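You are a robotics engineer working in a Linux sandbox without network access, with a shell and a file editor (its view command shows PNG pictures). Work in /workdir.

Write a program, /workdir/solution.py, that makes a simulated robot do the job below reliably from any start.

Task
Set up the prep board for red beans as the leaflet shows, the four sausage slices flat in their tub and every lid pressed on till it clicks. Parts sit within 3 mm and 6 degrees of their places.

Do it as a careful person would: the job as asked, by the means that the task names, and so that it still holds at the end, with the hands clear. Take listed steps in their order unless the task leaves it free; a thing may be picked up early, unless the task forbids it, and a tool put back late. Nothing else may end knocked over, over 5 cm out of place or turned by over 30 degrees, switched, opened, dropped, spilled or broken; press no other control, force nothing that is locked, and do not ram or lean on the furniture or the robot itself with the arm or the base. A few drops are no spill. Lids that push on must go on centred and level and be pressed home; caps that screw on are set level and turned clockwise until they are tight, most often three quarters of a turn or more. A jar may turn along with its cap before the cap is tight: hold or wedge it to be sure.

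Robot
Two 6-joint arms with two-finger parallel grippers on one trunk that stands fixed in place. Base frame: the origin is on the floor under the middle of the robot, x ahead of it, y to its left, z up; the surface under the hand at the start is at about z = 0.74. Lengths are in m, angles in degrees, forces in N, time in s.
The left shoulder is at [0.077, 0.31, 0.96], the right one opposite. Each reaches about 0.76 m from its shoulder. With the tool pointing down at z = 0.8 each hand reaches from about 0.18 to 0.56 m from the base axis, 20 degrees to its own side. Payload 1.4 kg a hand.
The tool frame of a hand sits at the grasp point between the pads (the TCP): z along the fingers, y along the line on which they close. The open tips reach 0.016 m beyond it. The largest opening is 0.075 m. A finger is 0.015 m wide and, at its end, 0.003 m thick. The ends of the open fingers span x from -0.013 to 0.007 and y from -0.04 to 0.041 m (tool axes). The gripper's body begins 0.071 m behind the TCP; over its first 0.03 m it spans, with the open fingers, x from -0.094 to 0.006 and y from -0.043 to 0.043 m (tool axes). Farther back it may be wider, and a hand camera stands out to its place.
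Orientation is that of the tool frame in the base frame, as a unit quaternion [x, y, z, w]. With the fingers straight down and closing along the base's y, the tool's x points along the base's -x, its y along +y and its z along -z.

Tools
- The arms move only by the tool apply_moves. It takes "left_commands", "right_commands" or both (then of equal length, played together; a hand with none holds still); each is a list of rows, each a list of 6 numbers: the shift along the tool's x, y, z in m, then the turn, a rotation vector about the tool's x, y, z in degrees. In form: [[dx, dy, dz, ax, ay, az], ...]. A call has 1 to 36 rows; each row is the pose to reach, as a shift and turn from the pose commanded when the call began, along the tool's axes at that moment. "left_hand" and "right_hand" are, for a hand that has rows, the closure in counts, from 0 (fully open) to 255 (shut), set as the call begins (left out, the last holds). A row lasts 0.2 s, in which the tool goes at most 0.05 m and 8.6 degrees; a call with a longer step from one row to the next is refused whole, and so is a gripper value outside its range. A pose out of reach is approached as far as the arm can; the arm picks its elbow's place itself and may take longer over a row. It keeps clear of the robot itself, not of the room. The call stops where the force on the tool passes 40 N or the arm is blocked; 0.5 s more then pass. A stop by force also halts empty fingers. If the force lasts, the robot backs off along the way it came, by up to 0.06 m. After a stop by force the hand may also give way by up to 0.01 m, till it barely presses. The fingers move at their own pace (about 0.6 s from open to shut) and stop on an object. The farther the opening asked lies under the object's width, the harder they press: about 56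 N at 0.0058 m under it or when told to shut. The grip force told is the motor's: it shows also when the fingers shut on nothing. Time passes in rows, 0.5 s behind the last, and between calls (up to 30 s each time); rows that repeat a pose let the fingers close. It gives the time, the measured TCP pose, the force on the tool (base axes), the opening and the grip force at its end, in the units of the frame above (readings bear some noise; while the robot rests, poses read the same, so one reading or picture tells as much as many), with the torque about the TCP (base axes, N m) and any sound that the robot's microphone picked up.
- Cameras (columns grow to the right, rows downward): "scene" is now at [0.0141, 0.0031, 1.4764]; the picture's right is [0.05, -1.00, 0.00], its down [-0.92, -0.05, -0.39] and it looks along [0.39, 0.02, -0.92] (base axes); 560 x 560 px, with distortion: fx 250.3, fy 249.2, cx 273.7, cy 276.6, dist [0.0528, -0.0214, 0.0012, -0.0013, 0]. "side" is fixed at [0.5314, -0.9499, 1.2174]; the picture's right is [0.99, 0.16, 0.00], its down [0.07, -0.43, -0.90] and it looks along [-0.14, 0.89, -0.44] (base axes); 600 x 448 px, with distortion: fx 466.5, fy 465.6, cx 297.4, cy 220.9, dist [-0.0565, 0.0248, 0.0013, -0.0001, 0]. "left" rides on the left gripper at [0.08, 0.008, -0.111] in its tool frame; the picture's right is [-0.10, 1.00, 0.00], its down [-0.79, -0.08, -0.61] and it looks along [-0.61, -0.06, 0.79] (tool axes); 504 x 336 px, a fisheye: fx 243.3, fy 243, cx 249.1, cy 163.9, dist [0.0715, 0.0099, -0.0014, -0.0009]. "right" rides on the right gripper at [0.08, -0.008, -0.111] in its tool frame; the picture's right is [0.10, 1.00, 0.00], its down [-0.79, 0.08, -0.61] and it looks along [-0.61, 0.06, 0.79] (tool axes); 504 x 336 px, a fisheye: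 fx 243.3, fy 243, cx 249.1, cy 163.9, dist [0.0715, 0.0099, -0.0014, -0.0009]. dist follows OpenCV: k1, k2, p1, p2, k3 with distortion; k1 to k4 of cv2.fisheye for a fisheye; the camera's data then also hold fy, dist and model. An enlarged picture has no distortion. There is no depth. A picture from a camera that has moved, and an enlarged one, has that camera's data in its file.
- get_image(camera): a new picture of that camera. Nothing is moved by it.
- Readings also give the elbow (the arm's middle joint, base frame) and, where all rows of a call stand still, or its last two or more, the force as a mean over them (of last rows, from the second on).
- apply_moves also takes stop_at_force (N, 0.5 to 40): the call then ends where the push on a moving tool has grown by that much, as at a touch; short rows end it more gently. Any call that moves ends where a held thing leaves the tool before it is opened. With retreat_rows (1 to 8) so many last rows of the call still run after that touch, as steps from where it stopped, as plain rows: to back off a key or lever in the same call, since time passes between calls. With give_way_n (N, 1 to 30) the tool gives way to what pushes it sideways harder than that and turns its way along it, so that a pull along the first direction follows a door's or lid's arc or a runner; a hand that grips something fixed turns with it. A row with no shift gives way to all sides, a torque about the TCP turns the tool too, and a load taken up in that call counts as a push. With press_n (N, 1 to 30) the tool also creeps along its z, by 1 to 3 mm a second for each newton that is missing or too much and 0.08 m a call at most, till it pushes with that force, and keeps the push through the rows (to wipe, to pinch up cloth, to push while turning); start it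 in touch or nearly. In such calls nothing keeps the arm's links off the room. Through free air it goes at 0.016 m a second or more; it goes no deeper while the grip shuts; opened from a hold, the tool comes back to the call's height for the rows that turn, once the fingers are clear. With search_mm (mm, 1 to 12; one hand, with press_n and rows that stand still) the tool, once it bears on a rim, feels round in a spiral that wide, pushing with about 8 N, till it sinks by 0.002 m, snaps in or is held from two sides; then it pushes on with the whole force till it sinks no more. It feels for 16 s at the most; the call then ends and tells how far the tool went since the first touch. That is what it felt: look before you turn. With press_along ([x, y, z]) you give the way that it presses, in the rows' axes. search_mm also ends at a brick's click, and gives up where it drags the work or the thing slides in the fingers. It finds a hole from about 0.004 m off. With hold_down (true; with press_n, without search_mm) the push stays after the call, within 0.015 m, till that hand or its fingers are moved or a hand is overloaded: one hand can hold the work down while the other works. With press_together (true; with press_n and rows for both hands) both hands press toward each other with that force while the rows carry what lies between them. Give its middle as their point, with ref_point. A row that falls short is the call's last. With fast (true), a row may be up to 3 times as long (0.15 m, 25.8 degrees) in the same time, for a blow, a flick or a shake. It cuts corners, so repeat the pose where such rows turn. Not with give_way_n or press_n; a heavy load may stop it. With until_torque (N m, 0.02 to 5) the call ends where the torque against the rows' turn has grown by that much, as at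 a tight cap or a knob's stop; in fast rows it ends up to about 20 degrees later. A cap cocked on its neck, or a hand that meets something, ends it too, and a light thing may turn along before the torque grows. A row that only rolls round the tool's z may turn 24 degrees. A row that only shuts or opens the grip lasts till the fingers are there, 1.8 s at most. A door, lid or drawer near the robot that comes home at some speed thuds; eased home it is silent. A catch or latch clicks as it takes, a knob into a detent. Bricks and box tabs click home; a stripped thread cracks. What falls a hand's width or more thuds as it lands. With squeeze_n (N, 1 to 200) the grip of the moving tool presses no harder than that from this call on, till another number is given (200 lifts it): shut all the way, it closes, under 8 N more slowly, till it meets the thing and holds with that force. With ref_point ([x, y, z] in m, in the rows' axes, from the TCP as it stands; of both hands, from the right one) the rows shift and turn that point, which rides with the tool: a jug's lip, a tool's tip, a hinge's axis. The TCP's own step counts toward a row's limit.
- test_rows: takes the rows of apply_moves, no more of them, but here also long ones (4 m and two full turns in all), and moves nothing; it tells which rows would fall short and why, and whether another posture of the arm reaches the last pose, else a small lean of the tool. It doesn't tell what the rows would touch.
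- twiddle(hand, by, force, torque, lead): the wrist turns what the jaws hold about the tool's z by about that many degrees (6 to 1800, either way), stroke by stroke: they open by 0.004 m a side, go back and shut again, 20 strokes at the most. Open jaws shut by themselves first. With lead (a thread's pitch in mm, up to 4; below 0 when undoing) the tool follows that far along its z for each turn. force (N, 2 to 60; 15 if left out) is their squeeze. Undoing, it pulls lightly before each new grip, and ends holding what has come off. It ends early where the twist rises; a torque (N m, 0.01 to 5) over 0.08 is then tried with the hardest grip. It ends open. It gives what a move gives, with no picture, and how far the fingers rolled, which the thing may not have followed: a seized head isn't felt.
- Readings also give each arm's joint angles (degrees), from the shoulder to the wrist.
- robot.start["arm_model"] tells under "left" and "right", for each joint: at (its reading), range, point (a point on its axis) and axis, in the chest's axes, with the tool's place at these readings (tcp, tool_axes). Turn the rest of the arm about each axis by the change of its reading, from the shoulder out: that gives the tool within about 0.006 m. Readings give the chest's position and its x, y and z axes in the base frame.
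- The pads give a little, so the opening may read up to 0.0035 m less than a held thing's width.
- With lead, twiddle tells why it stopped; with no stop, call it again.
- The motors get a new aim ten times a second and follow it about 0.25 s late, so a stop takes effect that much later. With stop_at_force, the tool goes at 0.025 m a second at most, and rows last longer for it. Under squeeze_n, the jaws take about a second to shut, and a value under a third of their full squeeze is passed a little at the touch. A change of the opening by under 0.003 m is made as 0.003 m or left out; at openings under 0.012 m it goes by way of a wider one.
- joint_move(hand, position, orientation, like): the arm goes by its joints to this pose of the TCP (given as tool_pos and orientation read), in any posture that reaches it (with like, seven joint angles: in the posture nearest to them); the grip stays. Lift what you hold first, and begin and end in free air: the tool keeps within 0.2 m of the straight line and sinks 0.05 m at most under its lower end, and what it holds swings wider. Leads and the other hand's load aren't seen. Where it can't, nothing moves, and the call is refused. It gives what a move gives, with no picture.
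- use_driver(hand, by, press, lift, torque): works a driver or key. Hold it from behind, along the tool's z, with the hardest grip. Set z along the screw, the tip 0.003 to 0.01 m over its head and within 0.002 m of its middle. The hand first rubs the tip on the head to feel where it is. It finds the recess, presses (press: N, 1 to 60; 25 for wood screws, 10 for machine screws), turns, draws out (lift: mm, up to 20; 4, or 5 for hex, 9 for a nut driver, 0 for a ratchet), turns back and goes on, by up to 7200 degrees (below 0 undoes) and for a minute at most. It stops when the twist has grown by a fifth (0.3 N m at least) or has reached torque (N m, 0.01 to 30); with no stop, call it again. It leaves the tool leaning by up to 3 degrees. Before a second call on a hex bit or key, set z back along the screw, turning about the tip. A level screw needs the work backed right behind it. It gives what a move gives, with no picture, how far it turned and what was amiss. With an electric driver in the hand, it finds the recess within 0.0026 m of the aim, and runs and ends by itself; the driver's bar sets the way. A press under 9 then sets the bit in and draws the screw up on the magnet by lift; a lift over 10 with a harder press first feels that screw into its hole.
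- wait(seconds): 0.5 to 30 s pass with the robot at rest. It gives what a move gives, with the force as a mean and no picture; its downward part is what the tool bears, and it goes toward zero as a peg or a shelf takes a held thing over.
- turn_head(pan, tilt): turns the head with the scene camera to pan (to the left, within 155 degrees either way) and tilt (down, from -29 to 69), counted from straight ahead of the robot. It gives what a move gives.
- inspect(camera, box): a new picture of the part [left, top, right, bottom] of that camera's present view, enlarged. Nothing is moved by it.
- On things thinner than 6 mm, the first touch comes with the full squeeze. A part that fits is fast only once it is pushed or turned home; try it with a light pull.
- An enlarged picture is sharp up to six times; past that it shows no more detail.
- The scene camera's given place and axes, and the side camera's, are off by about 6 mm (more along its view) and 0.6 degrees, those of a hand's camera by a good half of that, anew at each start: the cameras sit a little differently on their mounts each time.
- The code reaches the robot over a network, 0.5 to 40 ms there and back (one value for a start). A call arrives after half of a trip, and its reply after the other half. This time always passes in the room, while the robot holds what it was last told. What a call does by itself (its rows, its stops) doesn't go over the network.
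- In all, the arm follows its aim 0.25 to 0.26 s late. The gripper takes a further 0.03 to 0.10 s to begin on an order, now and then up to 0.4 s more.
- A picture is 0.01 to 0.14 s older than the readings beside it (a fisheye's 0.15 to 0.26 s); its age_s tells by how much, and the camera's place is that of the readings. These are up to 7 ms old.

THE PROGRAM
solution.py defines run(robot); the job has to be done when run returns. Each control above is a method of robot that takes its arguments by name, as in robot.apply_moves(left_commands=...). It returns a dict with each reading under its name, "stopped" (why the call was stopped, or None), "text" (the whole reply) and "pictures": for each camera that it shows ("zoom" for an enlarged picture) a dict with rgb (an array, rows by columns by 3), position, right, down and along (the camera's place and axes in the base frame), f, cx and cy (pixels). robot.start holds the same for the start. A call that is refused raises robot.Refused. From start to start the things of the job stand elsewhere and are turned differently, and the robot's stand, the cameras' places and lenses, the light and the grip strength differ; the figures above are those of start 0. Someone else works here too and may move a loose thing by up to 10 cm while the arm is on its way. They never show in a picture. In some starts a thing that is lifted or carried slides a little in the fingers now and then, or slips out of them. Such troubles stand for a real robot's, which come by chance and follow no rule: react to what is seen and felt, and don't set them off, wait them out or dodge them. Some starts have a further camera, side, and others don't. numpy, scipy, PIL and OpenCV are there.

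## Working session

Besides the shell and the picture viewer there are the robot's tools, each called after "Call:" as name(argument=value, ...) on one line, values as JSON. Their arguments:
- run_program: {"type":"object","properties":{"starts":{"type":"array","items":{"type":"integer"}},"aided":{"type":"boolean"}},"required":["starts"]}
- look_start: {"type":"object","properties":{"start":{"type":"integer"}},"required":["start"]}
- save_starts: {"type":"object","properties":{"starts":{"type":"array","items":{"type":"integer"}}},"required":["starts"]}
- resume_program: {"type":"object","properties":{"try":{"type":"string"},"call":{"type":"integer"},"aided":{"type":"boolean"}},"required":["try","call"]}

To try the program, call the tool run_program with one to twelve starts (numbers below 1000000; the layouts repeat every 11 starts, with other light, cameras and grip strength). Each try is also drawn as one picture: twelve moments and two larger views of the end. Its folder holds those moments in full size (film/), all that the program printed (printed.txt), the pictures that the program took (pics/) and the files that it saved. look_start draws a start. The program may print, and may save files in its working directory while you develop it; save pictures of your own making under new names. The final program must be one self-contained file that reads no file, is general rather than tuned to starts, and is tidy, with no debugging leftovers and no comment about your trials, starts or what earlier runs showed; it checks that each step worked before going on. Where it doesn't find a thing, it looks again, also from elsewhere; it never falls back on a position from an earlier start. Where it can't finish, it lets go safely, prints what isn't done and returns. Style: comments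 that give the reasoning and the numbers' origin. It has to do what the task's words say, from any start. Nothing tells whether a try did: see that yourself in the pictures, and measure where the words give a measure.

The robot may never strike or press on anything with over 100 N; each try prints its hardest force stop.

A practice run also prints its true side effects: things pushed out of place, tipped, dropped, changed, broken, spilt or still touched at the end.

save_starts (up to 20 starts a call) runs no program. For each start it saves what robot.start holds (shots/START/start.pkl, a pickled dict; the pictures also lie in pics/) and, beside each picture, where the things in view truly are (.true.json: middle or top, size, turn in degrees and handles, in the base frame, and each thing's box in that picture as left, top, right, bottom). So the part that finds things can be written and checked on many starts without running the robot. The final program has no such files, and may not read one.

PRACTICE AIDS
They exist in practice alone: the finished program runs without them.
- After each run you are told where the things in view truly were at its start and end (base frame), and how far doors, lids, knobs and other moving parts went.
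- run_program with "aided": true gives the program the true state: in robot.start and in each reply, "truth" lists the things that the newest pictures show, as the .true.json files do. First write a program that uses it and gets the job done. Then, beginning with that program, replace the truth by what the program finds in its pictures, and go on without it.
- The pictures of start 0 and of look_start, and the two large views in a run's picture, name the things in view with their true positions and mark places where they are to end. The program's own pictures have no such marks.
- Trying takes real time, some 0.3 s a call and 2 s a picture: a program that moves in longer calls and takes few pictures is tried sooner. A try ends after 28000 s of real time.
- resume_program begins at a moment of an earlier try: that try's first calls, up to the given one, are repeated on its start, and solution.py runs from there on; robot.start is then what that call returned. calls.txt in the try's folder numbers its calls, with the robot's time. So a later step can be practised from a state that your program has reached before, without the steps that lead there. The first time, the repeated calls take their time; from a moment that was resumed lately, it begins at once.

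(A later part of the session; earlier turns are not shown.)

```bash
cd /workdir; cat src/s4*.py; 
```

```text
# ---------------------------------------------------------------------------
# Finding things from the head
# ---------------------------------------------------------------------------

# What is searched: all of the table that the arms could reach.
SEARCH_X, SEARCH_Y = (0.19, 0.88), (-0.80, 0.78)


def stitch(pictures, pose=None):
    """One view from several enlargements of the same picture, which differ only in scale and shift."""
    focal = max(p['f'] for p in pictures)
    spans = [(np.array([[0, 0], p['rgb'].shape[1::-1]]) - (p['cx'], p['cy'])) * focal / p['f']
             for p in pictures]
    low, high = np.floor(np.min(spans, (0, 1))), np.ceil(np.max(spans, (0, 1)))
    size = tuple((high - low).astype(int))
    rgb, filled = np.zeros((size[1], size[0], 3), np.uint8), np.zeros(size[::-1], np.uint8)
    for p in pictures:
        k = focal / p['f']
        warp = np.array([[k, 0, -low[0] - k * p['cx']], [0, k, -low[1] - k * p['cy']]])
        inside = cv2.warpAffine(np.ones(p['rgb'].shape[:2], np.float32), warp, size) > 0.99
        rgb[inside] = cv2.warpAffine(p['rgb'], warp, size, flags=cv2.INTER_CUBIC,
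                                     borderMode=cv2.BORDER_REPLICATE)[inside]
        filled[inside] = 1
    view = View(dict(pictures[0], rgb=rgb, f=focal, cx=-low[0], cy=-low[1]), pose)
    view.usable = cv2.erode(filled, np.ones((5, 5))).astype(np.float32)
    return view


def table_grid(step, z, xs=SEARCH_X, ys=SEARCH_Y):
    x, y = np.meshgrid(np.arange(*xs, step), np.arange(*ys, step), indexing='ij')
    return np.stack([x, y, np.full_like(x, z)], -1)


def table_tone(view, spots=None):
    """The tone at most of these spots; by default at most of the space before the robot."""
    if spots is None:
        spots = table_grid(0.015, TABLE_Z, (0.25, 0.7), (-0.4, 0.4))
    pixels = view.project(spots).reshape(-1, 2)
    return np.median(view.sample(view.tones, pixels[view.sample(view.usable, pixels) > 0.99]), 0)


def likeness(tones, model):
    """How well tones (less the table's) pass for the model's, from 0 to 1."""
    difference = tones - model
    hue_slack = 0.07 + 0.2 * norm(np.asarray(model)[..., 1:])
    return np.exp(-0.5 * ((difference[..., 0] / 0.3) ** 2 + (norm(difference[..., 1:]) / hue_slack) ** 2))


def match_patch(view, z, weight, patch, headings):
    """The pose at the height z where a patch best covers the pixels that weight marks.

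    patch(x, y) tells where it wants them (1) and where not (-1)."""
    step = 0.004
    grid = table_grid(step, z)
    image = view.sample(weight.astype(np.float32), view.project(grid))
    x, y = np.meshgrid(*[np.arange(-62, 63) * step] * 2, indexing='ij')
    best, pose = -np.inf, None
    for heading in headings:
        c, s = math.cos(heading), math.sin(heading)
        wanted = patch(c * x + s * y, c * y - s * x)
        kernel = (wanted > 0) / (wanted > 0).sum() - (wanted < 0) / (wanted < 0).sum()
        score = cv2.filter2D(image, -1, kernel, borderType=cv2.BORDER_CONSTANT)
        if score.max() > best:
            best = score.max()
            pose = Pose(grid[np.unravel_index(score.argmax(), score.shape)], rot_z(heading))
    return pose, best


def find_board(view, table, camera_doubt=FIXED):
    """The wooden rectangle of the board's size; its recesses tell which way round it lies.

    That size is known, so it also corrects the view's camera, as far as that is in doubt."""
    def patch(x, y):
        beyond = np.maximum(np.abs(x) - Board.HALF[0], np.abs(y) - Board.HALF[1])
        return np.where(beyond < 0, 1, np.where(beyond < 0.025, -1, 0))

    wood = likeness(view.tones - table, TONES['wood'][0])
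    pose, score = match_patch(view, TABLE_Z + Board.THICKNESS, wood, patch, np.arange(0, 180, 2) * DEG)
    found, camera = [], view.pose
    for turn in (0, math.pi):
        board, view.pose = Board(pose @ Pose(R=rot_z(turn))), camera
        for reach in (DEG, 0):
            fit = Fit(view, {board: on_table(0.03, 3 * DEG)}, (), camera_doubt, reach)
        found.append((fit.support[board], board, view.pose))
    support, board, corrected = max(found, key=lambda option: option[0])
    good = score > 0.2 and support > 0.5
    view.pose = corrected if good else camera
    return board if good else None


class Leaflet:
    """The standing leaflet. Its pose is that of the middle of its lower edge, x pointing behind it."""

    kind = 'leaflet'
    HALF_WIDTH, LENGTH, LEAN = 0.213, 0.30, 30 * DEG
    top_tone = TONES['white'][0]

    def __init__(self, pose):
        self.pose = pose
        self.sheet = pose @ Pose(R=rot_y(self.LEAN))

    def crossing(self, starts, directions, grow=0.0):
        low, high = slab(self.sheet.local(starts), directions @ self.sheet.R,
                         np.array([0.01, -self.HALF_WIDTH, 0]), np.array([0.012, self.HALF_WIDTH, self.LENGTH]))
        return low.max(1), high.min(1)

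    def hide_in(self, view):
        view.hide(self.sheet.world([(0.003, y, z) for y in (-self.HALF_WIDTH, self.HALF_WIDTH)
                                    for z in (0, self.LENGTH)]), 0)


def find_leaflet(view, table):
    """A white band of the leaflet's width with bare table before and beside it."""
    def patch(x, y):
        beyond = np.maximum(-x, np.abs(y) - Leaflet.HALF_WIDTH)
        return np.where(x > 0.03, 0, np.where(beyond < 0, 1, np.where(beyond < 0.02, -1, 0)))

    tones = view.tones - table
    white = np.clip(tones[..., 0] / 0.2, 0, 1) * (norm(tones[..., 1:]) < 0.22)
    pose, score = match_patch(view, TABLE_Z, white, patch, np.arange(-16, 17, 1) * DEG)
    return Leaflet(pose) if score > 0.35 else None


def find_wall(view):
    """The y of the wall on the left: the nearest long straight edge on that side of the table."""
    ys = np.arange(0.40, 0.90, 0.003)
    xs = np.linspace(0.25, 0.85, 60)
    strength = np.zeros(len(ys))
    for slope in np.arange(-0.06, 0.061, 0.015):
        y = ys[:, None] + slope * (xs - 0.5)
        points = np.stack([np.broadcast_to(xs, y.shape), y, np.full_like(y, TABLE_Z)], -1)
        inner, outer = (view.sample(view.tones, view.project(points + (0, dy, 0))) for dy in (-0.008, 0.008))
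        strength = np.maximum(strength, norm(np.median(outer - inner, 1)))
    strong = strength > max(0.06, 0.6 * strength.max())
    return ys[np.argmax(strong)] if strong.any() else ys[-1]


def colour_match(view, table, part, others):
    """How well the part's faces in the picture have its colours."""
    edges = visible_edges(part, others, view.pose.p)
    pixels = view.project(edges.points - 0.003 * edges.normals)
    if not len(pixels):
        return 0.0
    tones = view.sample(view.tones, pixels) - table
    models = (part.top_tone, part.side_tone, part.side_tone + DARKER)[:3 if part.kind == 'tub' else 2]
    return np.mean(np.max([likeness(tones, m) for m in models], 0))


# How a part may rest: its axes with x toward the camera, the doubt of these, and a
# handicap, since the freer an outline is, the sooner it fits something else.
UPRIGHT = ([np.eye(3)], on_table(0.005), 0.0)
LYING = ([rot_z(turn * DEG) @ rot_y(90 * DEG) for turn in np.arange(-90, 90, 22.5)], on_table(0.005, 10 * DEG), 0.06)
LEANING = ([rot_z(turn * DEG) @ rot_y(40 * DEG) for turn in range(0, 360, 45)], spread(0.004, 12 * DEG), 0.15)
# Parts in plain view score over 0.5, and things that merely resemble them mostly under 0.3.
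CLEAR_FIND = 0.35


def find_parts(view, table, like, spots, others, ways, count=1):
    """Up to count parts like the given one, the clearest first, each with a score from 0 to 1.

    Its outline is tried at all spots, resting in each of the ways, and fitted where it does best."""
    found, unexplained = [], copy.copy(view)
    unexplained.usable = view.usable.copy()
    for other in others:
        if isinstance(other, Part) and other.colour == like.colour:
            unexplained.hide(other.hull(), 0)
    for attitudes, doubt, handicap in ways:
        scores = np.array([outline_scores(unexplained, table, like, spots, axes) for axes in attitudes])
        for _ in range(2 * count + 2 + len(attitudes)):
            attitude, best = np.unravel_index(scores.argmax(), scores.shape)
            if scores[attitude, best] < 0.12:
                break
            scores[attitude, norm(spots - spots[best]) < 0.015] = 0
            axes = rot_z(direction(view.pose.p - spots[best])) @ attitudes[attitude]
            part = Part(like.kind, like.colour, like.posed(spots[best], axes))
            fit = Fit(view, {part: doubt}, others, reach=0)
            if fit.seen[part] > 0.35:
                match = min(1.0, colour_match(view, table, part, others) / 0.55)
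                mirages = sum(norm(part.middle - mirage) < 0.025 for mirage in like.mirages)
                found.append((fit.support[part] * match - handicap - 0.2 * mirages, part))
    chosen = []
    for quality, part in sorted(found, key=lambda pair: -pair[0]):
        if all(norm(part.middle - other.middle) > 1.7 * part.radius for _, other in chosen):
            chosen.append((quality, part))
    return chosen[:count]


def outline_scores(view, table, like, spots, axes):
    """For each spot, how much of a part's outline shows there, with the part's colour within."""
    model = Part(like.kind, like.colour, like.posed(np.zeros(3), axes))
    toward = unit((view.pose.p - spots) * (1, 1, 0))

    def tones_at(local, rows):
        points = (spots[rows, None] + toward[rows, None] * local[:, :1]
                  + np.cross(UP, toward[rows])[:, None] * local[:, 1:2] + UP * local[:, 2:])
        return view.sample(view.tones, view.project(points)) - table

    # A jar's label and a tub's mouth look otherwise, but its colour has to show near one end.
    tones = tones_at(line(model.pose.p, model.top, 2, 0.1), slice(None))
    rows = np.maximum(likeness(tones, model.top_tone), likeness(tones, model.side_tone)).max(1) > 0.2
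    rows &= view.sample(view.usable, view.project(spots + model.middle)) > 0.5
    scores = np.zeros(len(spots))
    if rows.any():
        eye = view.pose.p - spots[rows]
        edges = model.edges(np.array([np.median(norm(eye[:, :2])), 0, np.median(eye[:, 2])]))[::3]
        inside, outside = (tones_at(edges.points + offset * edges.normals, rows) for offset in (-0.002, 0.002))
        inner = np.maximum(likeness(inside, edges.inner), likeness(inside, model.side_tone))
        scores[rows] = (np.clip(norm(inside - outside) / 0.25, 0, 1) * inner).mean(1)
    return scores


def scan_side(view, part, others, heights):
    """The colours all round a jar at some heights, and how well the view shows each degree, from 0 to 1."""
    radial = ring(360)[0]
    points = part.pose.world(radial * LABEL_RADIUS + np.multiply.outer(heights, UP)[:, None])
    pixels, eye = view.project(points), part.pose.local(view.pose.p) - UP * np.mean(heights)
    facing = (unit(eye * (1, 1, 0) - radial * part.radius) * radial).sum(1)
    # Two pixels to the millimetre are as good as any more.
    weight = np.clip((facing - 0.3) / 0.5, 0, 1) * min(1.0, view.focal[0] / norm(eye) / 2000)
    shown = (view.sample(view.usable, pixels) > 0.99) & (norm(eye[:2]) > 0.35 * norm(eye))
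    starts = points.reshape(-1, 3)
    for other in others:
        if other is not part:
            enter, leave = other.crossing(starts, unit(view.pose.p - starts), 0.001)
            shown &= (leave < np.maximum(enter, 0.003)).reshape(shown.shape)
    return view.sample(view.smooth, pixels), weight * shown.all(0)


def read_label(view, jar, others):
    """Notes where the view shows the jar's label. It has far more blue in it than any jar above and below."""
    colours, weight = scan_side(view, jar, others, (0.017, 0.0385, 0.023, 0.0255, 0.03, 0.0325))
    blue = colours[..., 2] + 12
    ratio = blue[2:].max(0) / blue[:2].min(0)
    labelled = ratio > np.maximum(1.5, (1 + ndimage.maximum_filter1d(ratio, 15, mode='wrap')) / 2)
    for sign, stretches in ((1, labelled), (-1, ~labelled)):
        # Stretches of under 9 degrees are letters or glints.
        long = ndimage.grey_opening(stretches & (weight > 0), 9, mode='wrap')
        jar.label += long * weight * (sign - jar.label)


def cap_evidence(view, jar, others):
    """By how much more the hue steps where the jar's cap should begin than as far from its other end."""
    heights = CAP_FROM + np.array([0.0045, -0.004])
    colours, weight = scan_side(view, jar, others, np.r_[heights, jar.height - heights])
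    hues = np.einsum('hnc,n->hc', tone(colours)[..., 1:], weight) / (weight.sum() + 1e-9)
    return norm(hues[0] - hues[1]) - norm(hues[2] - hues[3])


def rim_contrast(view, part):
    """How much the brightness varies just inside the rim of the end that faces the camera."""
    z = part.height * (part.pose.local(view.pose.p)[2] > part.height / 2)
    rings = np.multiply.outer(part.radius - np.arange(0.0018, 0.0065, 0.0005), ring(48)[0])
    brightness = view.sample(view.tones, view.project(part.pose.world(rings + z * UP)))[..., 0]
    return np.percentile(np.ptp(brightness, axis=0), 65)


def is_reversed(view, part, others):
    """Whether the view shows the part's ends the other way round than its pose has them."""
    top_shows = part.pose.local(view.pose.p)[2] > part.height / 2
    if part.kind == 'jar':
        return cap_evidence(view, part, others) < 0
    if part.kind == 'slice':
        return not top_shows and part.pose.lean > 75 * DEG
    # A tub is open at its top and a lid underneath. An open end's contrast is over 0.5, a plain one's under 0.2.
    return (rim_contrast(view, part) > 0.33) != (top_shows == (part.kind == 'tub'))


def find_slice(view, tub, level, above=()):
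    """Looks down into the tub for the slice at a level, under those with the offsets above.

    Returns about what share of its face's edge shows, and its offset from the tub's axis."""
    offsets = table_grid(0.00025, 0, *[(-0.006, 0.0061)] * 2).reshape(-1, 3)
    offsets, radial = offsets[norm(offsets) < SLICE_PLAY + 0.0006], ring(48)[0]
    middle = tub.pose.p + UP * (TUB_FLOOR + (level + 1) * SLICE_PITCH)
    rims = middle + offsets[:, None] + radial * SLICE_FACE
    face, skin = (view.sample(view.tones, view.project(rims + radial * out))[..., 0] for out in (-0.0005, 0.0005))
    sights = (view.pose.p - rims) / (view.pose.p - middle)[2]
    shown = norm(rims + sights * (tub.top - middle)[2] - tub.top) < TUB_BORE - 0.0005
    for floors, offset in enumerate(above):
        for rise in np.array([floors, floors + 1]) * SLICE_PITCH:
            shown &= norm(rims + (sights - UP) * rise - middle - offset) > SHAPES['slice'][0] + 0.0005
    # Where the edge should show and doesn't, that counts against it.
    share = ((np.clip((face - skin) / 0.4, 0, 1) - 0.4) * shown).mean(1) / 0.6
    best = (share > share.max() - 0.05) & (norm(offsets - offsets[share.argmax()]) < 0.0012)
    return share.max(), offsets[best].mean(0)


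def drawn_along(stack, shift):
    """The offsets of a stack's slices after the top one has been shifted.

    They slide more easily on the tub's floor than on each other, so each takes
    the one under it along, as far as the tub's wall lets that go."""
    ends = []
    for offset in stack[::-1]:
        ends.append(at_most(offset + shift, SLICE_PLAY))
        shift = ends[-1] - offset
    return ends[::-1]


def clash(a, b, eye):
    """Whether two candidates can't both be there: they overlap, or one would hide the other."""
    low, high = sorted((a, b), key=lambda part: part.spot[2])
    apart = norm((a.middle - b.middle)[:2])
    if apart < low.radius + 0.01 and high.spot[2] > low.spot[2] + 2 * low.rise - 0.007:
        return False  # The one lies on the other.
    if apart < sum(min(part.radius, part.height / 2) if part.fallen else part.radius for part in (a, b)) - 0.008:
        return True
    for front, back in ((a, b), (b, a)):
        crown = back.middle + UP * back.rise
        enter, leave = front.crossing(crown[None], unit(eye - crown)[None], -0.008 * (front.kind == 'slice'))
        if leave[0] > max(enter[0], 0):
            return True
    return False


class Scene:
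    """What is known of the table: the things, each with its pose and the covariance of that."""

    def __init__(self):
        tubs, jars = Board.ROWS['tub'][3], Board.ROWS['jar'][3]
        self.tubs = [Part('tub', colour, None) for colour in tubs]
        self.lids = [Part('lid', colour, None) for colour in tubs]
        self.jars = [Part('jar', colour, None) for colour in jars]
        self.slices = [Part('slice', 'meat', None) for _ in range(4)]
        self.plate = Part('plate', 'white', None)
        self.board, self.leaflet, self.wall = None, None, 0.45
        self.placed, self.clicked, self.centred = [], [], []
        self.stack = []  # the offsets from its axis of the slices seen in the tub, from the bottom up

    @property
    def all_parts(self):
        return [self.plate] + self.tubs + self.jars + self.lids + self.slices

    @property
    def parts(self):
        return [part for part in self.all_parts if part.pose is not None]

    @property
    def loose(self):
        """The job's parts that still lie about."""
        return [part for part in self.parts if part not in self.placed and part is not self.plate]

    @property
    def things(self):
        return [thing for thing in (self.board, self.leaflet) if thing] + self.parts

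    def host(self, part):
        """The tub that a part belongs in or on, if any."""
        if part.kind == 'lid':
            return self.tubs[self.lids.index(part)]
        return self.tubs[-1] if part.kind == 'slice' else None

    def goal(self, part):
        """Where the part's foot is when the fingers let go of it for good."""
        host = self.host(part)
        if not host:
            return self.board.seat(part)
        mouth = host.top if host in self.placed else self.board.seat(host) + UP * host.height
        return mouth - LID_RESTING * UP * (part.kind == 'lid')

    def label_turn(self, jar, axes):
        """By what angle a jar with these axes has to be turned for its label to face the board's front."""
        return wrap(self.board.front - direction(axes @ jar.label_middles().mean(0)))

    def is_done(self, part):
        return part in {'lid': self.clicked, 'slice': self.centred}.get(part.kind, self.placed)

    def anchor(self):
        """Whatever is in its place rides with the board, within the play that it has there."""
        stack = TUB_FLOOR
        for part in self.placed:
            host = self.host(part)
            foot, play = self.board.seat(host or part), 0.0005
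            if part.kind == 'lid':
                foot[2] += host.height - (LID_HOME if part in self.clicked else LID_RESTING)
            elif part.kind == 'slice':
                foot[2] += stack
                stack, play = stack + SLICE_PITCH, 0.003
            part.pose, part.doubt = part.resting(foot, part.pose.R), on_table(play)

    def forget(self, part):
        """The part's place is no longer known."""
        part.pose = None
        part.doubt_label(0)
        for record in (self.placed, self.clicked, self.centred):
            if part in record:
                record.remove(part)

    def review(self, view):
        """The parts that a view from the head doesn't show where they were."""
        def shift_of(thing, doubt):
            before = thing.pose
            fit = Fit(view, {thing: doubt}, self.things, reach=0.8 * DEG)
            shift, thing.pose = norm(thing.pose.p - before.p), before
            return 0.0 if fit.seen[thing] < 0.25 else shift if fit.support[thing] > 0.35 else math.inf

        if self.leaflet:
            self.leaflet.hide_in(view)
        if shift_of(self.board, on_table(0.006, DEG)) > 0.008:
            self.board = find_board(view, table_tone(view)) or self.board
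        self.anchor()
        # Of a closed tub only its lid shows well, and of what it holds too little.
        covered = [part if part.kind == 'slice' else self.host(part) for part in self.placed]
        return [part for part in self.parts if part not in covered and shift_of(part, on_table(0.006)) > 0.01]

    def see_stack(self, view):
        """Takes from a view down into their tub where the slices lie; returns how many it holds."""
        tub = self.tubs[-1]
        tops = [find_slice(view, tub, level) for level in range(len(self.slices))]
        # Only a slice that lies flat and on top shows all round; at a wrong level, under 0.4 of it agrees.
        count = int(np.argmax([0.5] + [share for share, _ in tops]))
        if count:
            top = tops[count - 1][1]
            if count == len(self.stack):
                self.stack = drawn_along(self.stack, top - self.stack[-1])
            self.stack = (self.stack + [np.zeros(3)] * count)[:count - 1] + [top]
        for level in reversed(range(count - 1)):
            # A lower one shows only if it sticks out by some millimetres.
            share, offset = find_slice(view, tub, level, self.stack[level + 1:])
            if share > 0.28:
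                self.stack[level] = offset
        return count

    def ground(self, spots):
        """Of spots on the table those short of the leaflet and the wall, raised onto whatever is there."""
        free = spots[:, 1] < self.wall
        if self.leaflet:
            local = self.leaflet.pose.local(spots)
            free &= (local[:, 0] < 0) | (np.abs(local[:, 1]) > Leaflet.HALF_WIDTH)
        spots, board = spots[free], self.board
        spots[(np.abs(board.pose.local(spots)[:, :2]) < Board.HALF).all(1), 2] = board.pose.p[2]
        floors = [(board.seat(part), 0.008) for part in self.tubs + self.jars]
        floors += [(part.top, part.radius) for part in self.placed if part.kind != 'slice']
        if self.plate.pose is not None:
            floors.append((self.plate.pose.p + PLATE_FLOOR * UP, self.plate.radius - 0.01))
        for middle, radius in floors:
            spots[norm((spots - middle)[:, :2]) < radius, 2] = middle[2]
        return spots

    def search(self, view, tidy=False, least=CLEAR_FIND):
        """Looks for the parts whose place isn't known. While all is tidy, they stand upright on the table."""
        table = table_tone(view)
        if self.leaflet:
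            self.leaflet.hide_in(view)
        missing = [part for part in self.all_parts if part.pose is None]
        for colour in dict.fromkeys(part.colour for part in missing):
            wanted = [part for part in missing if part.colour == colour]
            spots = self.ground(table_grid(0.003, TABLE_Z).reshape(-1, 3))
            options = {}
            for like in {part.kind: part for part in wanted}.values():
                if tidy or like is self.plate:
                    places, ways = spots[spots[:, 2] < RAISED_Z], [UPRIGHT]
                else:
                    places, ways = spots, [UPRIGHT, LYING, LEANING]
                found = find_parts(view, table, like, places, self.things, ways, 6 if like.kind == 'slice' else 3)
                options[like.kind] = [(quality, part) for quality, part in found if quality > least
                                      and not any(clash(part, other, view.pose.p) for other in self.parts)]
            # Things of one colour pass for each other, so they are chosen together.
            best, chosen = 0.0, ()
            for choice in itertools.product(*(options[part.kind] + [(0.0, None)] for part in wanted)):
                total = sum(quality for quality, _ in choice)
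                there = [part for _, part in choice if part]
                if total > best and not any(clash(a, b, view.pose.p) for a, b in itertools.combinations(there, 2)):
                    best, chosen = total, choice
            for part, (quality, found) in zip(wanted, chosen):
                if found:
                    part.pose = found.pose
                    part.unsure |= found.astray or quality < CLEAR_FIND
                    # The head camera's errors bend the map, the more the farther from the board.
                    part.doubt = on_table(0.002 + 0.008 * norm(found.pose.p - self.board.pose.p))

    def make_out(self, view, part, near):
        """Finds from a close view how a part lies near some point; returns whether it is there."""
        others = [thing for thing in self.things if thing is not part]
        spots = self.ground(table_grid(0.002, TABLE_Z, *(near[:2, None] + (-0.045, 0.045))).reshape(-1, 3))
        around = self.ground(table_grid(0.01, TABLE_Z).reshape(-1, 3))
        table = table_tone(view, around[around[:, 2] == TABLE_Z])
        found = [(quality, other) for quality, other in
                 find_parts(view, table, part, spots, others, [UPRIGHT, LYING, LEANING], 3)
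                 if not any(clash(other, known, view.pose.p) for known in self.parts if known is not part)]
        if not found or found[0][0] < 0.3:
            return False
        # It may lean a little, or lie higher than thought.
        tries = []
        for doubt, handicap in ((on_table(0.003, 4 * DEG), 0.0), (spread(0.004, 8 * DEG), 0.1)):
            part.pose, part.doubt = found[0][1].pose, doubt
            for _ in range(2):
                support = Fit(view, {part: doubt}, others, reach=0).support[part]
            tries.append((support - handicap, part.pose, doubt / 2))
        support, part.pose, part.doubt = max(tries, key=lambda option: option[0])
        # Its distance is what the view tells worst. Anything it could lie on is at least 12 mm high.
        sight, lift = part.middle - view.pose.p, part.spot[2] - found[0][1].spot[2]
        if lift < 0.007:
            part.pose = part.pose.shifted(-sight * lift / sight[2])
        if is_reversed(view, part, others):
            part.pose = part.flipped()
        return support > 0.45
```

```bash
cd /workdir; sed -n 1,330p src/s5*.py; 
```

```text
# ---------------------------------------------------------------------------
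# Planning
# ---------------------------------------------------------------------------

def bearing(side, point):
    """The direction and the distance of a point from the arm's upright axis."""
    offset = point - arm_base(side)
    return math.atan2(offset[1], offset[0]), math.hypot(offset[0], offset[1])


def sweep(side, start, end, step=0.035):
    """Poses on the way from start to end, swinging round the arm's axis. The hand
    turns about the vertical only, save for the change of its tilt, so what it holds stays upright."""
    ends = []
    for pose in (start, end):
        azimuth, distance = bearing(side, pose.p)
        heading = math.atan2(-pose.R[0, 1], pose.R[1, 1])
        ends.append((np.array([azimuth, distance, pose.p[2], wrap(heading - azimuth)]),
                     Pose(R=rot_z(-heading) @ pose.R)))
    (a, tilt_a), (b, tilt_b) = ends
    change = b - a
    length = math.hypot(change[0] * max(a[1], b[1]), norm(change[1:3]))
    turn = math.hypot(change[0] + change[3], norm(tilt_a.step_to(tilt_b)))
    count = max(1, math.ceil(length / step), math.ceil(turn / (6.5 * DEG)))
    poses = []
    for share in np.arange(1, count + 1) / count:
        azimuth, distance, z, heading = a + share * change
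        point = arm_base(side) * (1, 1, 0) + rot_z(azimuth) @ (distance, 0, z)
        poses.append(Pose(point, rot_z(azimuth + heading) @ tilt_a.toward(tilt_b, share).R))
    return poses


def joint_sweep(side, start, end):
    """Poses on the way from start to end with all joints turning evenly, which never leaves their ranges."""
    a, b = solve_arm(side, start), solve_arm(side, end)
    count = max(1, math.ceil(np.abs(b - a).max() / (4 * DEG)))
    return [arm_frames(side, a + (b - a) * (i + 1) / count)[-1] for i in range(count)]


def parked(side):
    """Hand raised to about the head's height, where it hides nothing of the table."""
    return Pose((0.42, 0.3 * SIDES[side], 1.31), tool_axes(0, 80 * DEG))


def finger_points():
    """Points on the edges of a finger whose inner face lies at y = 0."""
    front = [(0.007, z) for z in (0.016, 0.01, 0.003, -0.004, -0.011, -0.018, -0.025, -0.034, -0.045, -0.057, -0.07)]
    back = [(0.001, 0.016), (-0.0045, 0.016), (-0.01, 0.01), (-0.015, 0.004), (-0.023, -0.003), (-0.032, -0.01),
            (-0.041, -0.017), (-0.05, -0.024), (-0.065, -0.029), (-0.08, -0.034), (-0.097, -0.04)]
    middle = [(-0.005, 0.0), (-0.01, -0.012), (-0.015, -0.028), (-0.03, -0.04), (-0.055, -0.05)]
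    x, z = np.array(front + back + middle).T
    thickness = np.interp(-z, (-0.016, 0.0105, 0.024, 0.043), (0.0027, 0.0072, 0.013, 0.021))
    return np.r_[np.c_[x, 0 * x, z], np.c_[x, thickness, z]]


def body_balls(side):
    """Balls (x, y, z, radius) in the tool frame that cover the gripper's body, the
    wrist's motor, and the camera, whose housing measures 28 x 20 x 24 mm, with its stalk."""
    mount = camera_mount(side)
    balls = [(x, y, -0.086, 0.018) for x in np.linspace(-0.082, -0.008, 4) for y in np.linspace(-0.042, 0.042, 4)]
    balls += [(-0.044, 0, -0.125, 0.045), (-0.11, 0, -0.17, 0.045)]
    balls += [(*mount.world(point), 0.0)
              for point in itertools.product((-0.014, 0, 0.014), (-0.01, 0.01), (0, -0.012, -0.024))]
    balls += [(*point, 0.006) for point in line(mount.world([0, 0.003, -0.024]), (-0.02, 0, -0.17), 6, 0.1)]
    return np.array(balls)


FINGER_POINTS = finger_points()
BODY_BALLS = {side: body_balls(side) for side in SIDES}
LINK_RADIUS = 0.045


def box_distance(points, low, high):
    beyond = np.maximum(low - points, points - high)
    return norm(np.maximum(beyond, 0)) + np.minimum(beyond.max(-1), 0)


class Room:
    """The obstacles as they stand, without some of the parts, and with others also at their goals."""

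    def __init__(self, scene, without=(), coming=()):
        self.scene = scene
        self.parts = [part for part in scene.parts if part not in without and part is not scene.plate]
        self.parts += [Part(part.kind, part.colour, Pose(scene.goal(part))) for part in coming]
        self.middles = np.array([part.middle for part in self.parts]).reshape(-1, 3)
        self.axes = np.array([part.pose.R[:, 2] for part in self.parts]).reshape(-1, 3)
        self.sizes = np.array([(part.radius, part.height / 2) for part in self.parts]).reshape(-1, 2)

    def to_parts(self, points):
        offsets = points[:, None] - self.middles
        along = np.einsum('npk,pk->np', offsets, self.axes)
        out = np.sqrt(np.maximum(np.einsum('npk,npk->np', offsets, offsets) - along ** 2, 0)) - self.sizes[:, 0]
        up = np.abs(along) - self.sizes[:, 1]
        return np.where((out > 0) & (up > 0), np.hypot(out, up), np.maximum(out, up))

    def to_things(self, points):
        """Each point's distance from the nearest obstacle, the table and the plate aside."""
        scene = self.scene
        gaps = [self.to_parts(points).min(1, initial=1.0),
                box_distance(scene.board.pose.local(points), np.r_[-Board.HALF, -0.1], np.r_[Board.HALF, 0]),
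                # The wall and the leaflet are known from the head only, so they get a wider berth.
                scene.wall - 0.012 - points[:, 1],
                # The platform that the arms stand on.
                box_distance(points, np.array([-1, -0.46, 0]), np.array([0.175, 0.46, 0.895]))]
        if scene.leaflet:
            gaps.append(box_distance(scene.leaflet.sheet.local(points), np.array([0, -Leaflet.HALF_WIDTH, -0.05]),
                                     np.array([0.1, Leaflet.HALF_WIDTH, Leaflet.LENGTH])) - 0.005)
        return np.min(gaps, 0)

    def table_room(self, spots):
        """How much bare table there is round each of these spots on it."""
        gap, plate = self.to_things(spots + 0.007 * UP), self.scene.plate
        return gap if plate.pose is None else np.minimum(gap, norm(spots - plate.pose.p) - plate.radius)

    def above_ground(self, points):
        """Each point's height over the table, or over the plate, which is a shallow dish."""
        height, plate = points[:, 2] - TABLE_Z, self.scene.plate
        if plate.pose is None:
            return height
        out = norm((points - plate.pose.p)[:, :2]) - plate.radius
        return height - np.interp(out, (-0.022, -0.002, 0.003, 0.006), (PLATE_FLOOR, plate.height, plate.height, 0))

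    def clearance(self, side, tool, q, opening, load=None):
        """The least room round the arm at this pose, the fingers' over the ground aside."""
        half = FINGER_POINTS + (0, opening / 2, 0)
        fingers = tool.world(np.r_[half, half * (1, -1, 1)] if load is None else np.r_[half, half * (1, -1, 1), load])
        frames = arm_frames(side, q)
        links = np.r_[line(frames[2].p, frames[3].p, 5, 0), [frames[4].p]]
        balls = np.r_[tool.world(BODY_BALLS[side][:, :3]), links]
        radii = np.r_[BODY_BALLS[side][:, 3], [LINK_RADIUS] * len(links)]
        gaps = self.to_things(np.r_[fingers, balls])
        if self.above_ground(fingers).min() < 0:
            return -1.0
        # Only the fingers are seen beside what they might touch, so all else needs 2 mm more.
        return min(gaps[:len(fingers)].min(), (gaps[len(fingers):] - radii).min() - 0.002,
                   (self.above_ground(balls) - radii).min() + 0.001)


# How far under a part's top the fingertips take it. A slice's lower half stays
# free to go into its tub, which is too narrow for the fingers.
GRASP_DEPTH = {'tub': 0.02, 'jar': 0.02, 'lid': 0.01, 'slice': 0.0075}
# How much wider than a part the fingers are to take it, and to let go of it in its place.
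TAKING, LEAVING = 0.018, 0.009
TILTS = np.array([0, 10, -12, 18, 24, 29, 34, 38, 42, 46, 49, 52, 55, 58, 61, 64, 67]) * DEG
HEADINGS = np.arange(36) * 10 * DEG
# Which heading it comes to if the one of the row is turned by that of the column.
TURNED = np.add.outer(np.arange(36), np.arange(36)) % 36
# Whatever travels keeps over this height, which clears a lidded tub on the board by 2 cm.
CRUISE_Z = TABLE_Z + 0.092


class Hold:
    """A way to hold an upright part: the hand's tilt, and how far the tips pass the part's axis."""

    axis = UP

    def __init__(self, part, tilt, bite, depth=None):
        self.part, self.tilt, self.bite, self.width = part, tilt, bite, 2 * part.radius
        self.depth = GRASP_DEPTH[part.kind] if depth is None else depth
        # Falling short of the axis is a last resort, for things at the very end of the reach.
        self.cost = (tilt / (45 * DEG)) ** 2 + 150 * max(0.0, 0.003 * math.sin(tilt) - bite)

    def tool(self, spot, heading):
        """The tool's pose when the part stands on a spot."""
        axes = tool_axes(heading, self.tilt)
        # The lowest point of the fingertips: their middle when upright, else a corner.
        tip = (0.0014 + 0.0056 * np.clip(self.tilt / (20 * DEG), -1, 1), 0, TIP)
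        at = spot + rot_z(heading) @ (self.bite, 0, self.part.height - self.depth)
        return Pose(at - axes @ tip, axes)

    def grasp(self, heading):
        """The tool's pose for taking the part where it is."""
        return self.tool(self.part.pose.p, heading)


class Clasp:
    """A way to hold a part that has fallen: the hand's tilt, where the part's axis points
    at heading zero, and how far along that axis the fingertips pass it."""

    bite = 0.0
    PASS = 0.007

    def __init__(self, part, tilt, axis, along):
        self.part, self.tilt, self.axis, self.along = part, tilt, axis, along
        self.endwise = abs(axis[1]) > 0.7
        self.width = part.height if self.endwise else 2 * part.radius
        self.depth = max(part.rise, part.radius) + self.PASS
        self.cost = (tilt / (60 * DEG)) ** 2

    def on(self, pose, heading):
        axes = tool_axes(heading, self.tilt)
        return Pose(pose.world(UP * self.along) - axes @ (0, 0, TIP - self.PASS), axes)

    def tool(self, spot, heading):
        return self.on(self.part.posed(spot, rot_z(heading) @ swing(UP, self.axis)), heading)

    @property
    def headings(self):
        """Unless the part stands on its head, its axis leaves no choice."""
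        return HEADINGS if self.axis[2] < -0.97 else [direction(self.part.pose.R[:, 2]) - direction(self.axis)]

    def grasp(self, heading):
        return self.on(self.part.pose, min(self.headings, key=lambda other: abs(wrap(other - heading))))

    def leaning(self, lean):
        """The same hold after the hand has tipped the part to this lean."""
        now = math.atan2(self.axis[0], self.axis[2])
        then = math.copysign(lean, now)
        return Clasp(self.part, self.tilt + now - then, rot_y(then) @ UP, self.along)


def holds(part):
    found = []
    for tilt in TILTS:
        bites = [0.003 * math.sin(tilt)] + ([-0.002, -0.005] if tilt > 40 * DEG else [])
        found += [Hold(part, tilt, bite) for bite in bites]
    return found


def stance_cost(hand, tool, foot, room, opening):
    """What speaks against working on a part at foot from this tool pose; infinite if it can't be done."""
    q = hand.calibration.reaching(tool)
    raised = None if q is None else hand.calibration.reaching(tool.shifted(UP * (CRUISE_Z + 0.004 - foot[2])))
    if raised is None:
        return math.inf
    gap = room.clearance(hand.side, tool, q, opening)
    if gap < 0.002:
        return math.inf
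    # The fine corrections need some range left in each joint, above all in the elbow.
    low, high = hand.calibration.ranges()
    spare = np.minimum(q - low, high - np.maximum(q, raised)) / (np.array([8, 8, 26, 12, 10, 10]) * DEG)
    cramped = np.maximum(1 - spare, 0) ** 2 @ (0.8, 0.8, 2.0, 0.8, 0.8, 0.8)
    eye = tool.world(camera_mount(hand.side).p)
    blind = room.to_parts(line(eye, foot, 12, 0.1)).min(initial=1.0) < 0.003
    return 0.004 / gap + cramped + 0.08 * (q[4] ** 2 + q[5] ** 2) + 0.6 * blind


class Stance:
    """A hand with a hold for a part on some spot: what each heading costs, and the one to take."""

    def __init__(self, hand, hold, spot, room, play=TAKING, headings=HEADINGS):
        self.hand, self.hold, self.spot = hand, hold, spot
        self.opening = min(FULL_OPENING, hold.width + play)
        azimuth, distance = bearing(hand.side, spot)
        self.costs = np.full(len(headings), math.inf)
        # No heading reaches farther than this.
        if distance + hold.bite < 0.56 + 0.22 * abs(math.sin(hold.tilt)):
            for i in np.flatnonzero(np.abs(wrap(np.array(headings) - azimuth)) < 125 * DEG):
                self.costs[i] = stance_cost(hand, hold.tool(spot, headings[i]), spot, room, self.opening)
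        self.costs += hold.cost + hold.part.mishaps[hand.side, hold.tilt]
        self.heading = headings[self.costs.argmin()]
        self.for_good = False

    @property
    def cost(self):
        return self.costs.min()

    def blame(self):
        """It has led to trouble, so others are preferred from now on."""
        self.hold.part.mishaps[self.hand.side, self.hold.tilt] += 1

    def facing(self, heading):
        stance = copy.copy(self)
        stance.heading = heading
        return stance

    def tool(self, spot):
        return self.hold.tool(spot, self.heading)


def by_cost(options):
    return sorted((option for option in options if option.cost < math.inf), key=lambda option: option.cost)


def stances(hands, part, spot, room, play=TAKING):
    return by_cost(Stance(hand, hold, spot, room, play) for hand in hands for hold in holds(part))


class Move:
    """Picking a part up and setting it down, with the headings that make its whole way cheapest.

    rest is what remains of that way, by how many headings this move turns the part."""

    def __init__(self, pick, put, rest):
        costs = pick.costs[:, None] + put.costs[TURNED]
        first, turn = np.unravel_index((costs + rest).argmin(), costs.shape)
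        self.pick, self.put = pick.facing(HEADINGS[first]), put.facing(HEADINGS[TURNED[first, turn]])
        # The same as rest, for the move before this one.
        self.remaining = (costs.min(0) + rest[TURNED]).min(1)
        self.cost = self.remaining[0]


ANY_TURN = np.zeros(36)


def free_spots(room, part):
    """Places on the table, short of the next bench, with a finger's room all round the part."""
    spots = table_grid(0.02, TABLE_Z, (0.26, 0.62), (-0.42, 0.5)).reshape(-1, 3)
    return spots[room.table_room(spots) > part.radius + 0.022]


def spread_out(spots, gap):
    """The spots in their order, but for those within gap of an earlier one."""
    while len(spots):
        yield spots[0]
        spots = spots[norm(spots - spots[0]) > gap]


def plan_stopover(picks, onward, room, part, rest=ANY_TURN, away_from=None):
    """The best move to a spot from which one of the onward stances can go on with the part, or None."""
    def strain(options, spots):
        # How far a hand reaches with ease grows with its tilt.
        return np.min([np.abs(norm((spots - arm_base(s.hand.side))[:, :2]) - 0.42 - 0.22 * math.sin(s.hold.tilt))
                       + 0.03 * (s.cost - options[0].cost) for s in options], 0)

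    moves = []
    spots = free_spots(room, part)
    if away_from is not None:
        spots = spots[norm(spots - away_from) > 0.13]
    order = np.argsort(np.maximum(strain(picks, spots), strain(onward, spots)))
    for tried, spot in enumerate(spread_out(spots[order], 0.029)):
        if tried >= (12 if moves else 60):
            break
        then = np.min([Move(Stance(s.hand, s.hold, spot, room), s, rest).remaining for s in onward], 0)
        if then.min() < (moves[0].cost if moves else math.inf):
            moves = by_cost(moves + [Move(pick, Stance(pick.hand, pick.hold, spot, room), then) for pick in picks])
    return moves[0] if moves else None


def shortlist(options):
```

```bash
cd /workdir; sed -n 331,610p src/s5*.py; 
```

```text
    """For each hand its best stance and two with ever more tilt, which reach farther."""
    chosen = []
    for option in options:
        same = [other.hold.tilt for other in chosen if other.hand is option.hand]
        if len(same) < 3 and all(option.hold.tilt > tilt + 9 * DEG for tilt in same):
            chosen.append(option)
    return chosen


def shows_label_end(middle):
    """For each heading, whether the camera has an end of a label in view whose middle points this way."""
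    # The camera is on the side away from the heading, and shows 35 degrees to either side well.
    return np.abs(np.abs(wrap(HEADINGS + math.pi - middle)) - LABEL_ARC / 2 * DEG) < 35 * DEG


def plan_move(hands, scene, part, turn=None):
    """The next move of a part toward its goal, where it may have to arrive turned by some angle.

    It leads to the goal or to a stopover; if there is no way, it is None."""
    room = Room(scene, [part])
    picks = stances(hands, part, part.pose.p, room)
    puts = stances(hands, part, scene.goal(part), Room(scene, [part, scene.host(part)]), LEAVING)
    rest = ANY_TURN
    for put in puts:
        # A steep hand sees and presses better, so the last stance counts double.
        put.costs, put.for_good = 2 * put.costs, True
        if turn is not None:
            # The exact heading will lie somewhere between this one and the next.
            put.costs = ndimage.maximum_filter1d(put.costs, 3, mode='wrap')
            put.costs += 0.6 * ~shows_label_end(scene.board.front)
            rest = np.where(np.arange(36) == round(turn / HEADINGS[1]) % 36, 0, math.inf)
    puts = by_cost(puts)
    if not picks or not puts:
        return None
    moves = by_cost(Move(pick, put, rest) for pick in picks for put in puts
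                    if pick.hand is put.hand and (pick.hold.tilt, pick.hold.bite) == (put.hold.tilt, put.hold.bite))
    # Every further grasp is a risk of its own.
    detour = 1.0
    if not moves or moves[0].cost > picks[0].cost + puts[0].cost + 2 * detour:
        stopover = plan_stopover(shortlist(picks), shortlist(puts), room, part, rest)
        if stopover and (not moves or stopover.cost + detour < moves[0].cost):
            return stopover
    if moves:
        return moves[0]
    return plan_fetch(picks, room, part) if picks[0].hold.tilt > 20 * DEG else None


def plan_fetch(picks, room, part, away_from=None):
    """A move that brings the part to where a steep hand can take it, or None."""
    if not picks:
        return None
    steep = copy.copy(picks[0])
    steep.hold, steep.costs = Hold(part, 10 * DEG, 0.0), ANY_TURN
    return plan_stopover(shortlist(picks), [steep], room, part, away_from=away_from)


def plan_rescue(hands, scene, coming):
    """A move that fetches a loose part before the coming one shuts it in at its goal, or None."""
    for part in scene.loose:
        if part is coming or part.fallen or norm(part.pose.p - scene.goal(coming)) > 0.24:
            continue
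        now, then = (stances(hands, part, part.pose.p, room)
                     for room in (Room(scene, [part]), Room(scene, [part, coming], [coming])))
        if now and (not then or then[0].cost > now[0].cost + 1):
            move = plan_fetch(now, Room(scene, [part], scene.tubs + scene.lids), part)
            if move:
                return move
    return None


def plan_clearing(hands, scene, part):
    """A move that sets aside a loose neighbour which keeps the hands from the part, or None."""
    for other in sorted(scene.loose, key=lambda other: norm(other.pose.p - part.pose.p))[1:4]:
        room = Room(scene, [part, other])
        if not other.fallen and (clasps(hands, part, room) if part.fallen else stances(hands, part, part.pose.p, room)):
            room = Room(scene, [other])
            move = plan_fetch(stances(hands, other, other.pose.p, room), room, other, part.pose.p)
            if move:
                return move
    return None


def clasps(hands, part, room):
    """The stances for taking a fallen part: across its round, or end to end if it lies."""
    lean, height = min(part.pose.lean, 179 * DEG), part.height
    # It is held near the end that is to be uppermost, so that the slanted hand keeps off the table.
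    inset = min(0.015, height / 4)
    grips = [(rot_y(sign * lean) @ UP, height - inset if lean < 110 * DEG else inset) for sign in (1, -1)]
    if abs(lean - 90 * DEG) < 10 * DEG:
        grips += [(rot_x(sign * 90 * DEG) @ UP, height / 2) for sign in (1, -1)]
    options = [Clasp(part, tilt * DEG, axis, along) for axis, along in grips for tilt in range(-55, 70, 5)]
    return by_cost(Stance(hand, hold, part.spot, room, headings=hold.headings) for hand in hands for hold in options)


Step = collections.namedtuple('Step', 'cost pick put')


def plan_righting(hands, scene, part, at_once=False):
    """A move that stands a fallen part up, or else lays it where that can be done next, or None.

    The hand tips it about the line on which the fingers close."""
    room = Room(scene, [part])
    picks = clasps(hands, part, room)
    spots = free_spots(room, part)
    spots = spots[np.argsort(norm(spots - part.spot))]

    def puts(hand, hold):
        """Stances on two spots, as near to the part as may be, at each of some distances from the arm."""
        distances = norm((spots - arm_base(hand.side))[:, :2])
        for distance in np.arange(0.27, 0.6, 0.06) if abs(hold.tilt) < 70 * DEG else ():
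            for spot in itertools.islice(spread_out(spots[np.abs(distances - distance) < 0.015], 0.1), 2):
                yield Stance(hand, hold, spot, room)

    def standing_up(pick):
        # Let go at up to half the lean at which it would topple, it drops onto its foot.
        most = math.atan2(2 * part.radius, part.height) / 2
        for share in () if pick.hold.endwise else (0, 0.5, 1):
            for put in puts(pick.hand, pick.hold.leaning(share * most)):
                yield Step(pick.cost + put.cost + 0.7 * share, pick, put)

    def laying_down(pick):
        for put in puts(pick.hand, pick.hold if pick.hold.endwise else pick.hold.leaning(90 * DEG)):
            # The hand can tip it up best at 0.28 m if its top points away from the arm, else at 0.48 m.
            azimuth, distance = bearing(pick.hand.side, put.spot)
            away = np.cos(HEADINGS + direction(put.hold.axis) - azimuth)
            put.costs += ((distance - 0.38 + 0.1 * away) / 0.06) ** 2
            yield Step(pick.cost + put.cost, pick, put.facing(HEADINGS[put.costs.argmin()]))

    steps = by_cost(step for pick in picks for step in standing_up(pick))
    if not steps and not at_once:
        steps, now, tried = by_cost(step for pick in picks for step in laying_down(pick)), part.pose, []
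        for step in steps:
            laid = part.posed(step.put.spot, rot_z(step.put.heading) @ swing(UP, step.put.hold.axis))
            if len(tried) < 8 and all(norm(laid.p - other.p) > 0.03 for other in tried):
                tried.append(laid)
                part.pose = laid
                onward, part.pose = plan_righting(hands, scene, part, True), now
                if onward:
                    return step
    return steps[0] if steps else None


class Drag:
    """Drawing a flat part nearer with the shut fingertips on its top. The hand lies on its
    side for this: with its camera off the table it can tilt more, and so reaches farther."""

    def __init__(self, hand, axes, pull):
        self.hand, self.axes, self.pull = hand, axes, pull

    def tool(self, foot, height):
        # A little short of the middle, so that the part trails straight.
        return Pose(foot + UP * height + unit(self.pull) * 0.005 - self.axes @ (0, 0, TIP), self.axes)


def plan_drag(hands, scene, part, beyond):
    """The best way to draw a flat part toward the nearer arm if it is beyond this distance, or None."""
    hand = min(hands, key=lambda h: bearing(h.side, part.pose.p)[1])
    azimuth, distance = bearing(hand.side, part.pose.p)
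    room, best = Room(scene, [part]), (math.inf, None)
    if part.kind not in ('lid', 'slice') or distance < beyond:
        return None
    for veer in np.arange(-45, 46, 15) * DEG:
        # 0.65 m is within easy reach.
        lengths = np.arange(0.005, max(distance - 0.65, 0.03) / math.cos(veer), 0.005)
        way = part.pose.p - lengths[:, None] * rot_z(azimuth + veer)[:, 0]
        free = np.cumprod(room.table_room(way) > part.radius + 0.008).sum()
        if free < 3:
            continue
        for tilt, roll, turn in itertools.product((60, 55, 50), (90, -90), (0, 15, -15)):
            axes = tool_axes(azimuth + turn * DEG, tilt * DEG) @ rot_z(roll * DEG)
            drag = Drag(hand, axes, way[free - 1] - part.pose.p)
            cost = max(stance_cost(hand, drag.tool(foot, part.height), foot, room, 0.0)
                       for foot in line(part.pose.p, way[free - 1], 4, 0))
            cost += abs(veer) + 30 * max(0.0, bearing(hand.side, way[free - 1])[1] - 0.66)
            best = min(best, (cost, drag), key=lambda pair: pair[0])
    return best[1]


def plan_look(hands, scene, part, liking):
    """A stance from which an empty hand has a close, slanting view of a part, or None.

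    liking tells for each heading by how much it is preferred."""
    room, others, options = Room(scene), Room(scene, [part]), []
    for hand, tilt in itertools.product(hands, (5, 20, 35, 50)):
        stance = Stance(hand, Hold(part, tilt * DEG, -0.06, -0.03), part.spot, room, FULL_OPENING)
        stance.costs -= liking
        for i in np.flatnonzero(stance.costs < math.inf):
            eye = stance.hold.tool(part.spot, HEADINGS[i]).world(camera_mount(hand.side).p)
            sight = line(eye, part.spot + UP * part.rise / 2, 25, 0)
            stance.costs[i] += 2 * (others.to_parts(sight).min(initial=1.0) < 0.008)
        options.append(stance.facing(HEADINGS[stance.costs.argmin()]))
    return next(iter(by_cost(options)), None)


def plan_peek(hands, scene, tub, at_hand):
    """A hand, by preference the one at hand, and its pose for looking down into a tub, or None."""
    room, best = Room(scene), (math.inf, None)
    for hand, tilt, roll, slant in itertools.product(hands, range(-20, 41, 10), range(-90, 91, 30), (0, 6, 12, 18)):
        axes = tool_axes(bearing(hand.side, tub.top)[0], tilt * DEG) @ rot_z(roll * DEG)
        camera = Pose(R=axes) @ hand.mount
        sight = unit(math.tan(slant * DEG) * unit(camera.R[:, 2] * (1, 1, 0)) - UP)
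        across, down, along = sight @ camera.R
        # The fingers fill the picture's lower half. From 0.17 m, they just clear the tub.
        if abs(math.atan2(across, along)) < 38 * DEG and -27 * DEG < math.asin(down) < 0:
            tool = Pose(tub.top - 0.17 * sight - camera.p, axes)
            cost = stance_cost(hand, tool, tub.top, room, FULL_OPENING) + (slant / 12) ** 2 + (hand is not at_hand)
            best = min(best, (cost, (hand, tool)), key=lambda pair: pair[0])
    return best[1]


def enclose(offsets):
    """The middle and the radius of the smallest circle round some offsets."""
    middle, radius = cv2.minEnclosingCircle(np.float32(offsets)[:, :2] * 1e4)
    return np.r_[middle, 0] / 1e4, radius / 1e4


def plan_shift(stack, may_square):
    """How to shift the top slice so that the whole stack comes nearer to the tub's axis.

    Slices that lie over 3 mm apart are first squared up against the tub's wall."""
    middle, radius = enclose(stack)
    if may_square and radius > 0.0015:
        shifts = ring(36)[0] * SLICE_PLAY - stack[-1]
        radii = np.array([enclose(drawn_along(stack, shift))[1] for shift in shifts])
        best = (radii + 0.05 * norm(shifts)).argmin()
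        if radii[best] < radius - 0.0005:
            return shifts[best]
    return -middle


def plan_nudge(hands, scene, part, at_hand):
    """A stance with the shut fingertips on the top slice in its tub, or None.

    The fingers make a wedge that stands upright at a tilt of 26 degrees. So tilted, they
    go 41 mm into the tub, which is enough for all slices but the lowest."""
    tub = scene.host(part)
    room, depth = Room(scene, [tub] + scene.slices), (tub.top - part.top)[2]
    bites = 1.2 * depth * np.tan(TILTS - 26 * DEG)
    options = by_cost(Stance(hand, Hold(part, tilt, bite, 0.0), part.pose.p, room, -2 * part.radius)
                      for hand in hands for tilt, bite in zip(TILTS, bites) if tilt > 0 and abs(bite) < 0.006)
    if options and depth < 0.038:
        return min(options, key=lambda option: option.cost + (option.hand is not at_hand))
    return None


def cruising(side, tool, load):
    """The pose, raised till the hand and its load pass over everything on the table."""
    balls = BODY_BALLS[side]
    points = np.r_[FINGER_POINTS + (0, 0.04, 0), FINGER_POINTS * (1, -1, 1) - (0, 0.04, 0), load]
    lowest = min(tool.world(points)[:, 2].min(), (tool.world(balls[:, :3])[:, 2] - balls[:, 3]).min())
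    return tool.shifted(UP * max(0.0, CRUISE_Z - lowest))


def plan_route(hand, goal, room):
    """Poses from where the hand is to above goal: up, then across, if need be drawn in on the way."""
    side, load = hand.side, hand.load
    # In following a part that has turned in its fingers, the hand may have got to where it can't rise straight.
    start, end = hand.calibration.within_reach(cruising(side, hand.pose, load)), cruising(side, goal, load)
    direct = sweep(side, start, end)
    middle = direct[len(direct) // 2]
    azimuth, distance = bearing(side, middle.p)
    heading = math.atan2(-middle.R[0, 1], middle.R[1, 1])
    vias = [[]] + [[Pose(middle.p + rot_z(azimuth) @ (radius - distance, 0, rise), rot_z(turn) @ middle.R)]
                   for rise in (0, 0.05) for radius in (distance - 0.04, distance - 0.1, 0.42, 0.5)
                   for turn in (0, wrap(azimuth - heading))]
    # An empty hand may tilt as it likes.
    for via, way in itertools.product(vias, (sweep,) if hand.held else (sweep, joint_sweep)):
        stops = [start] + via + [end]
        poses = [cruising(side, pose, load) for a, b in zip(stops, stops[1:]) for pose in way(side, a, b)]
        joints = [hand.calibration.reaching(pose, JOINT_SPARE) for pose in poses]
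        if all(q is not None for q in joints):
            gaps = [room.clearance(side, pose, q, FULL_OPENING, load) for pose, q in zip(poses, joints)]
            if min(gaps) >= min(0.008, gaps[0], gaps[-1]):
                return [start] + poses
    return None
```

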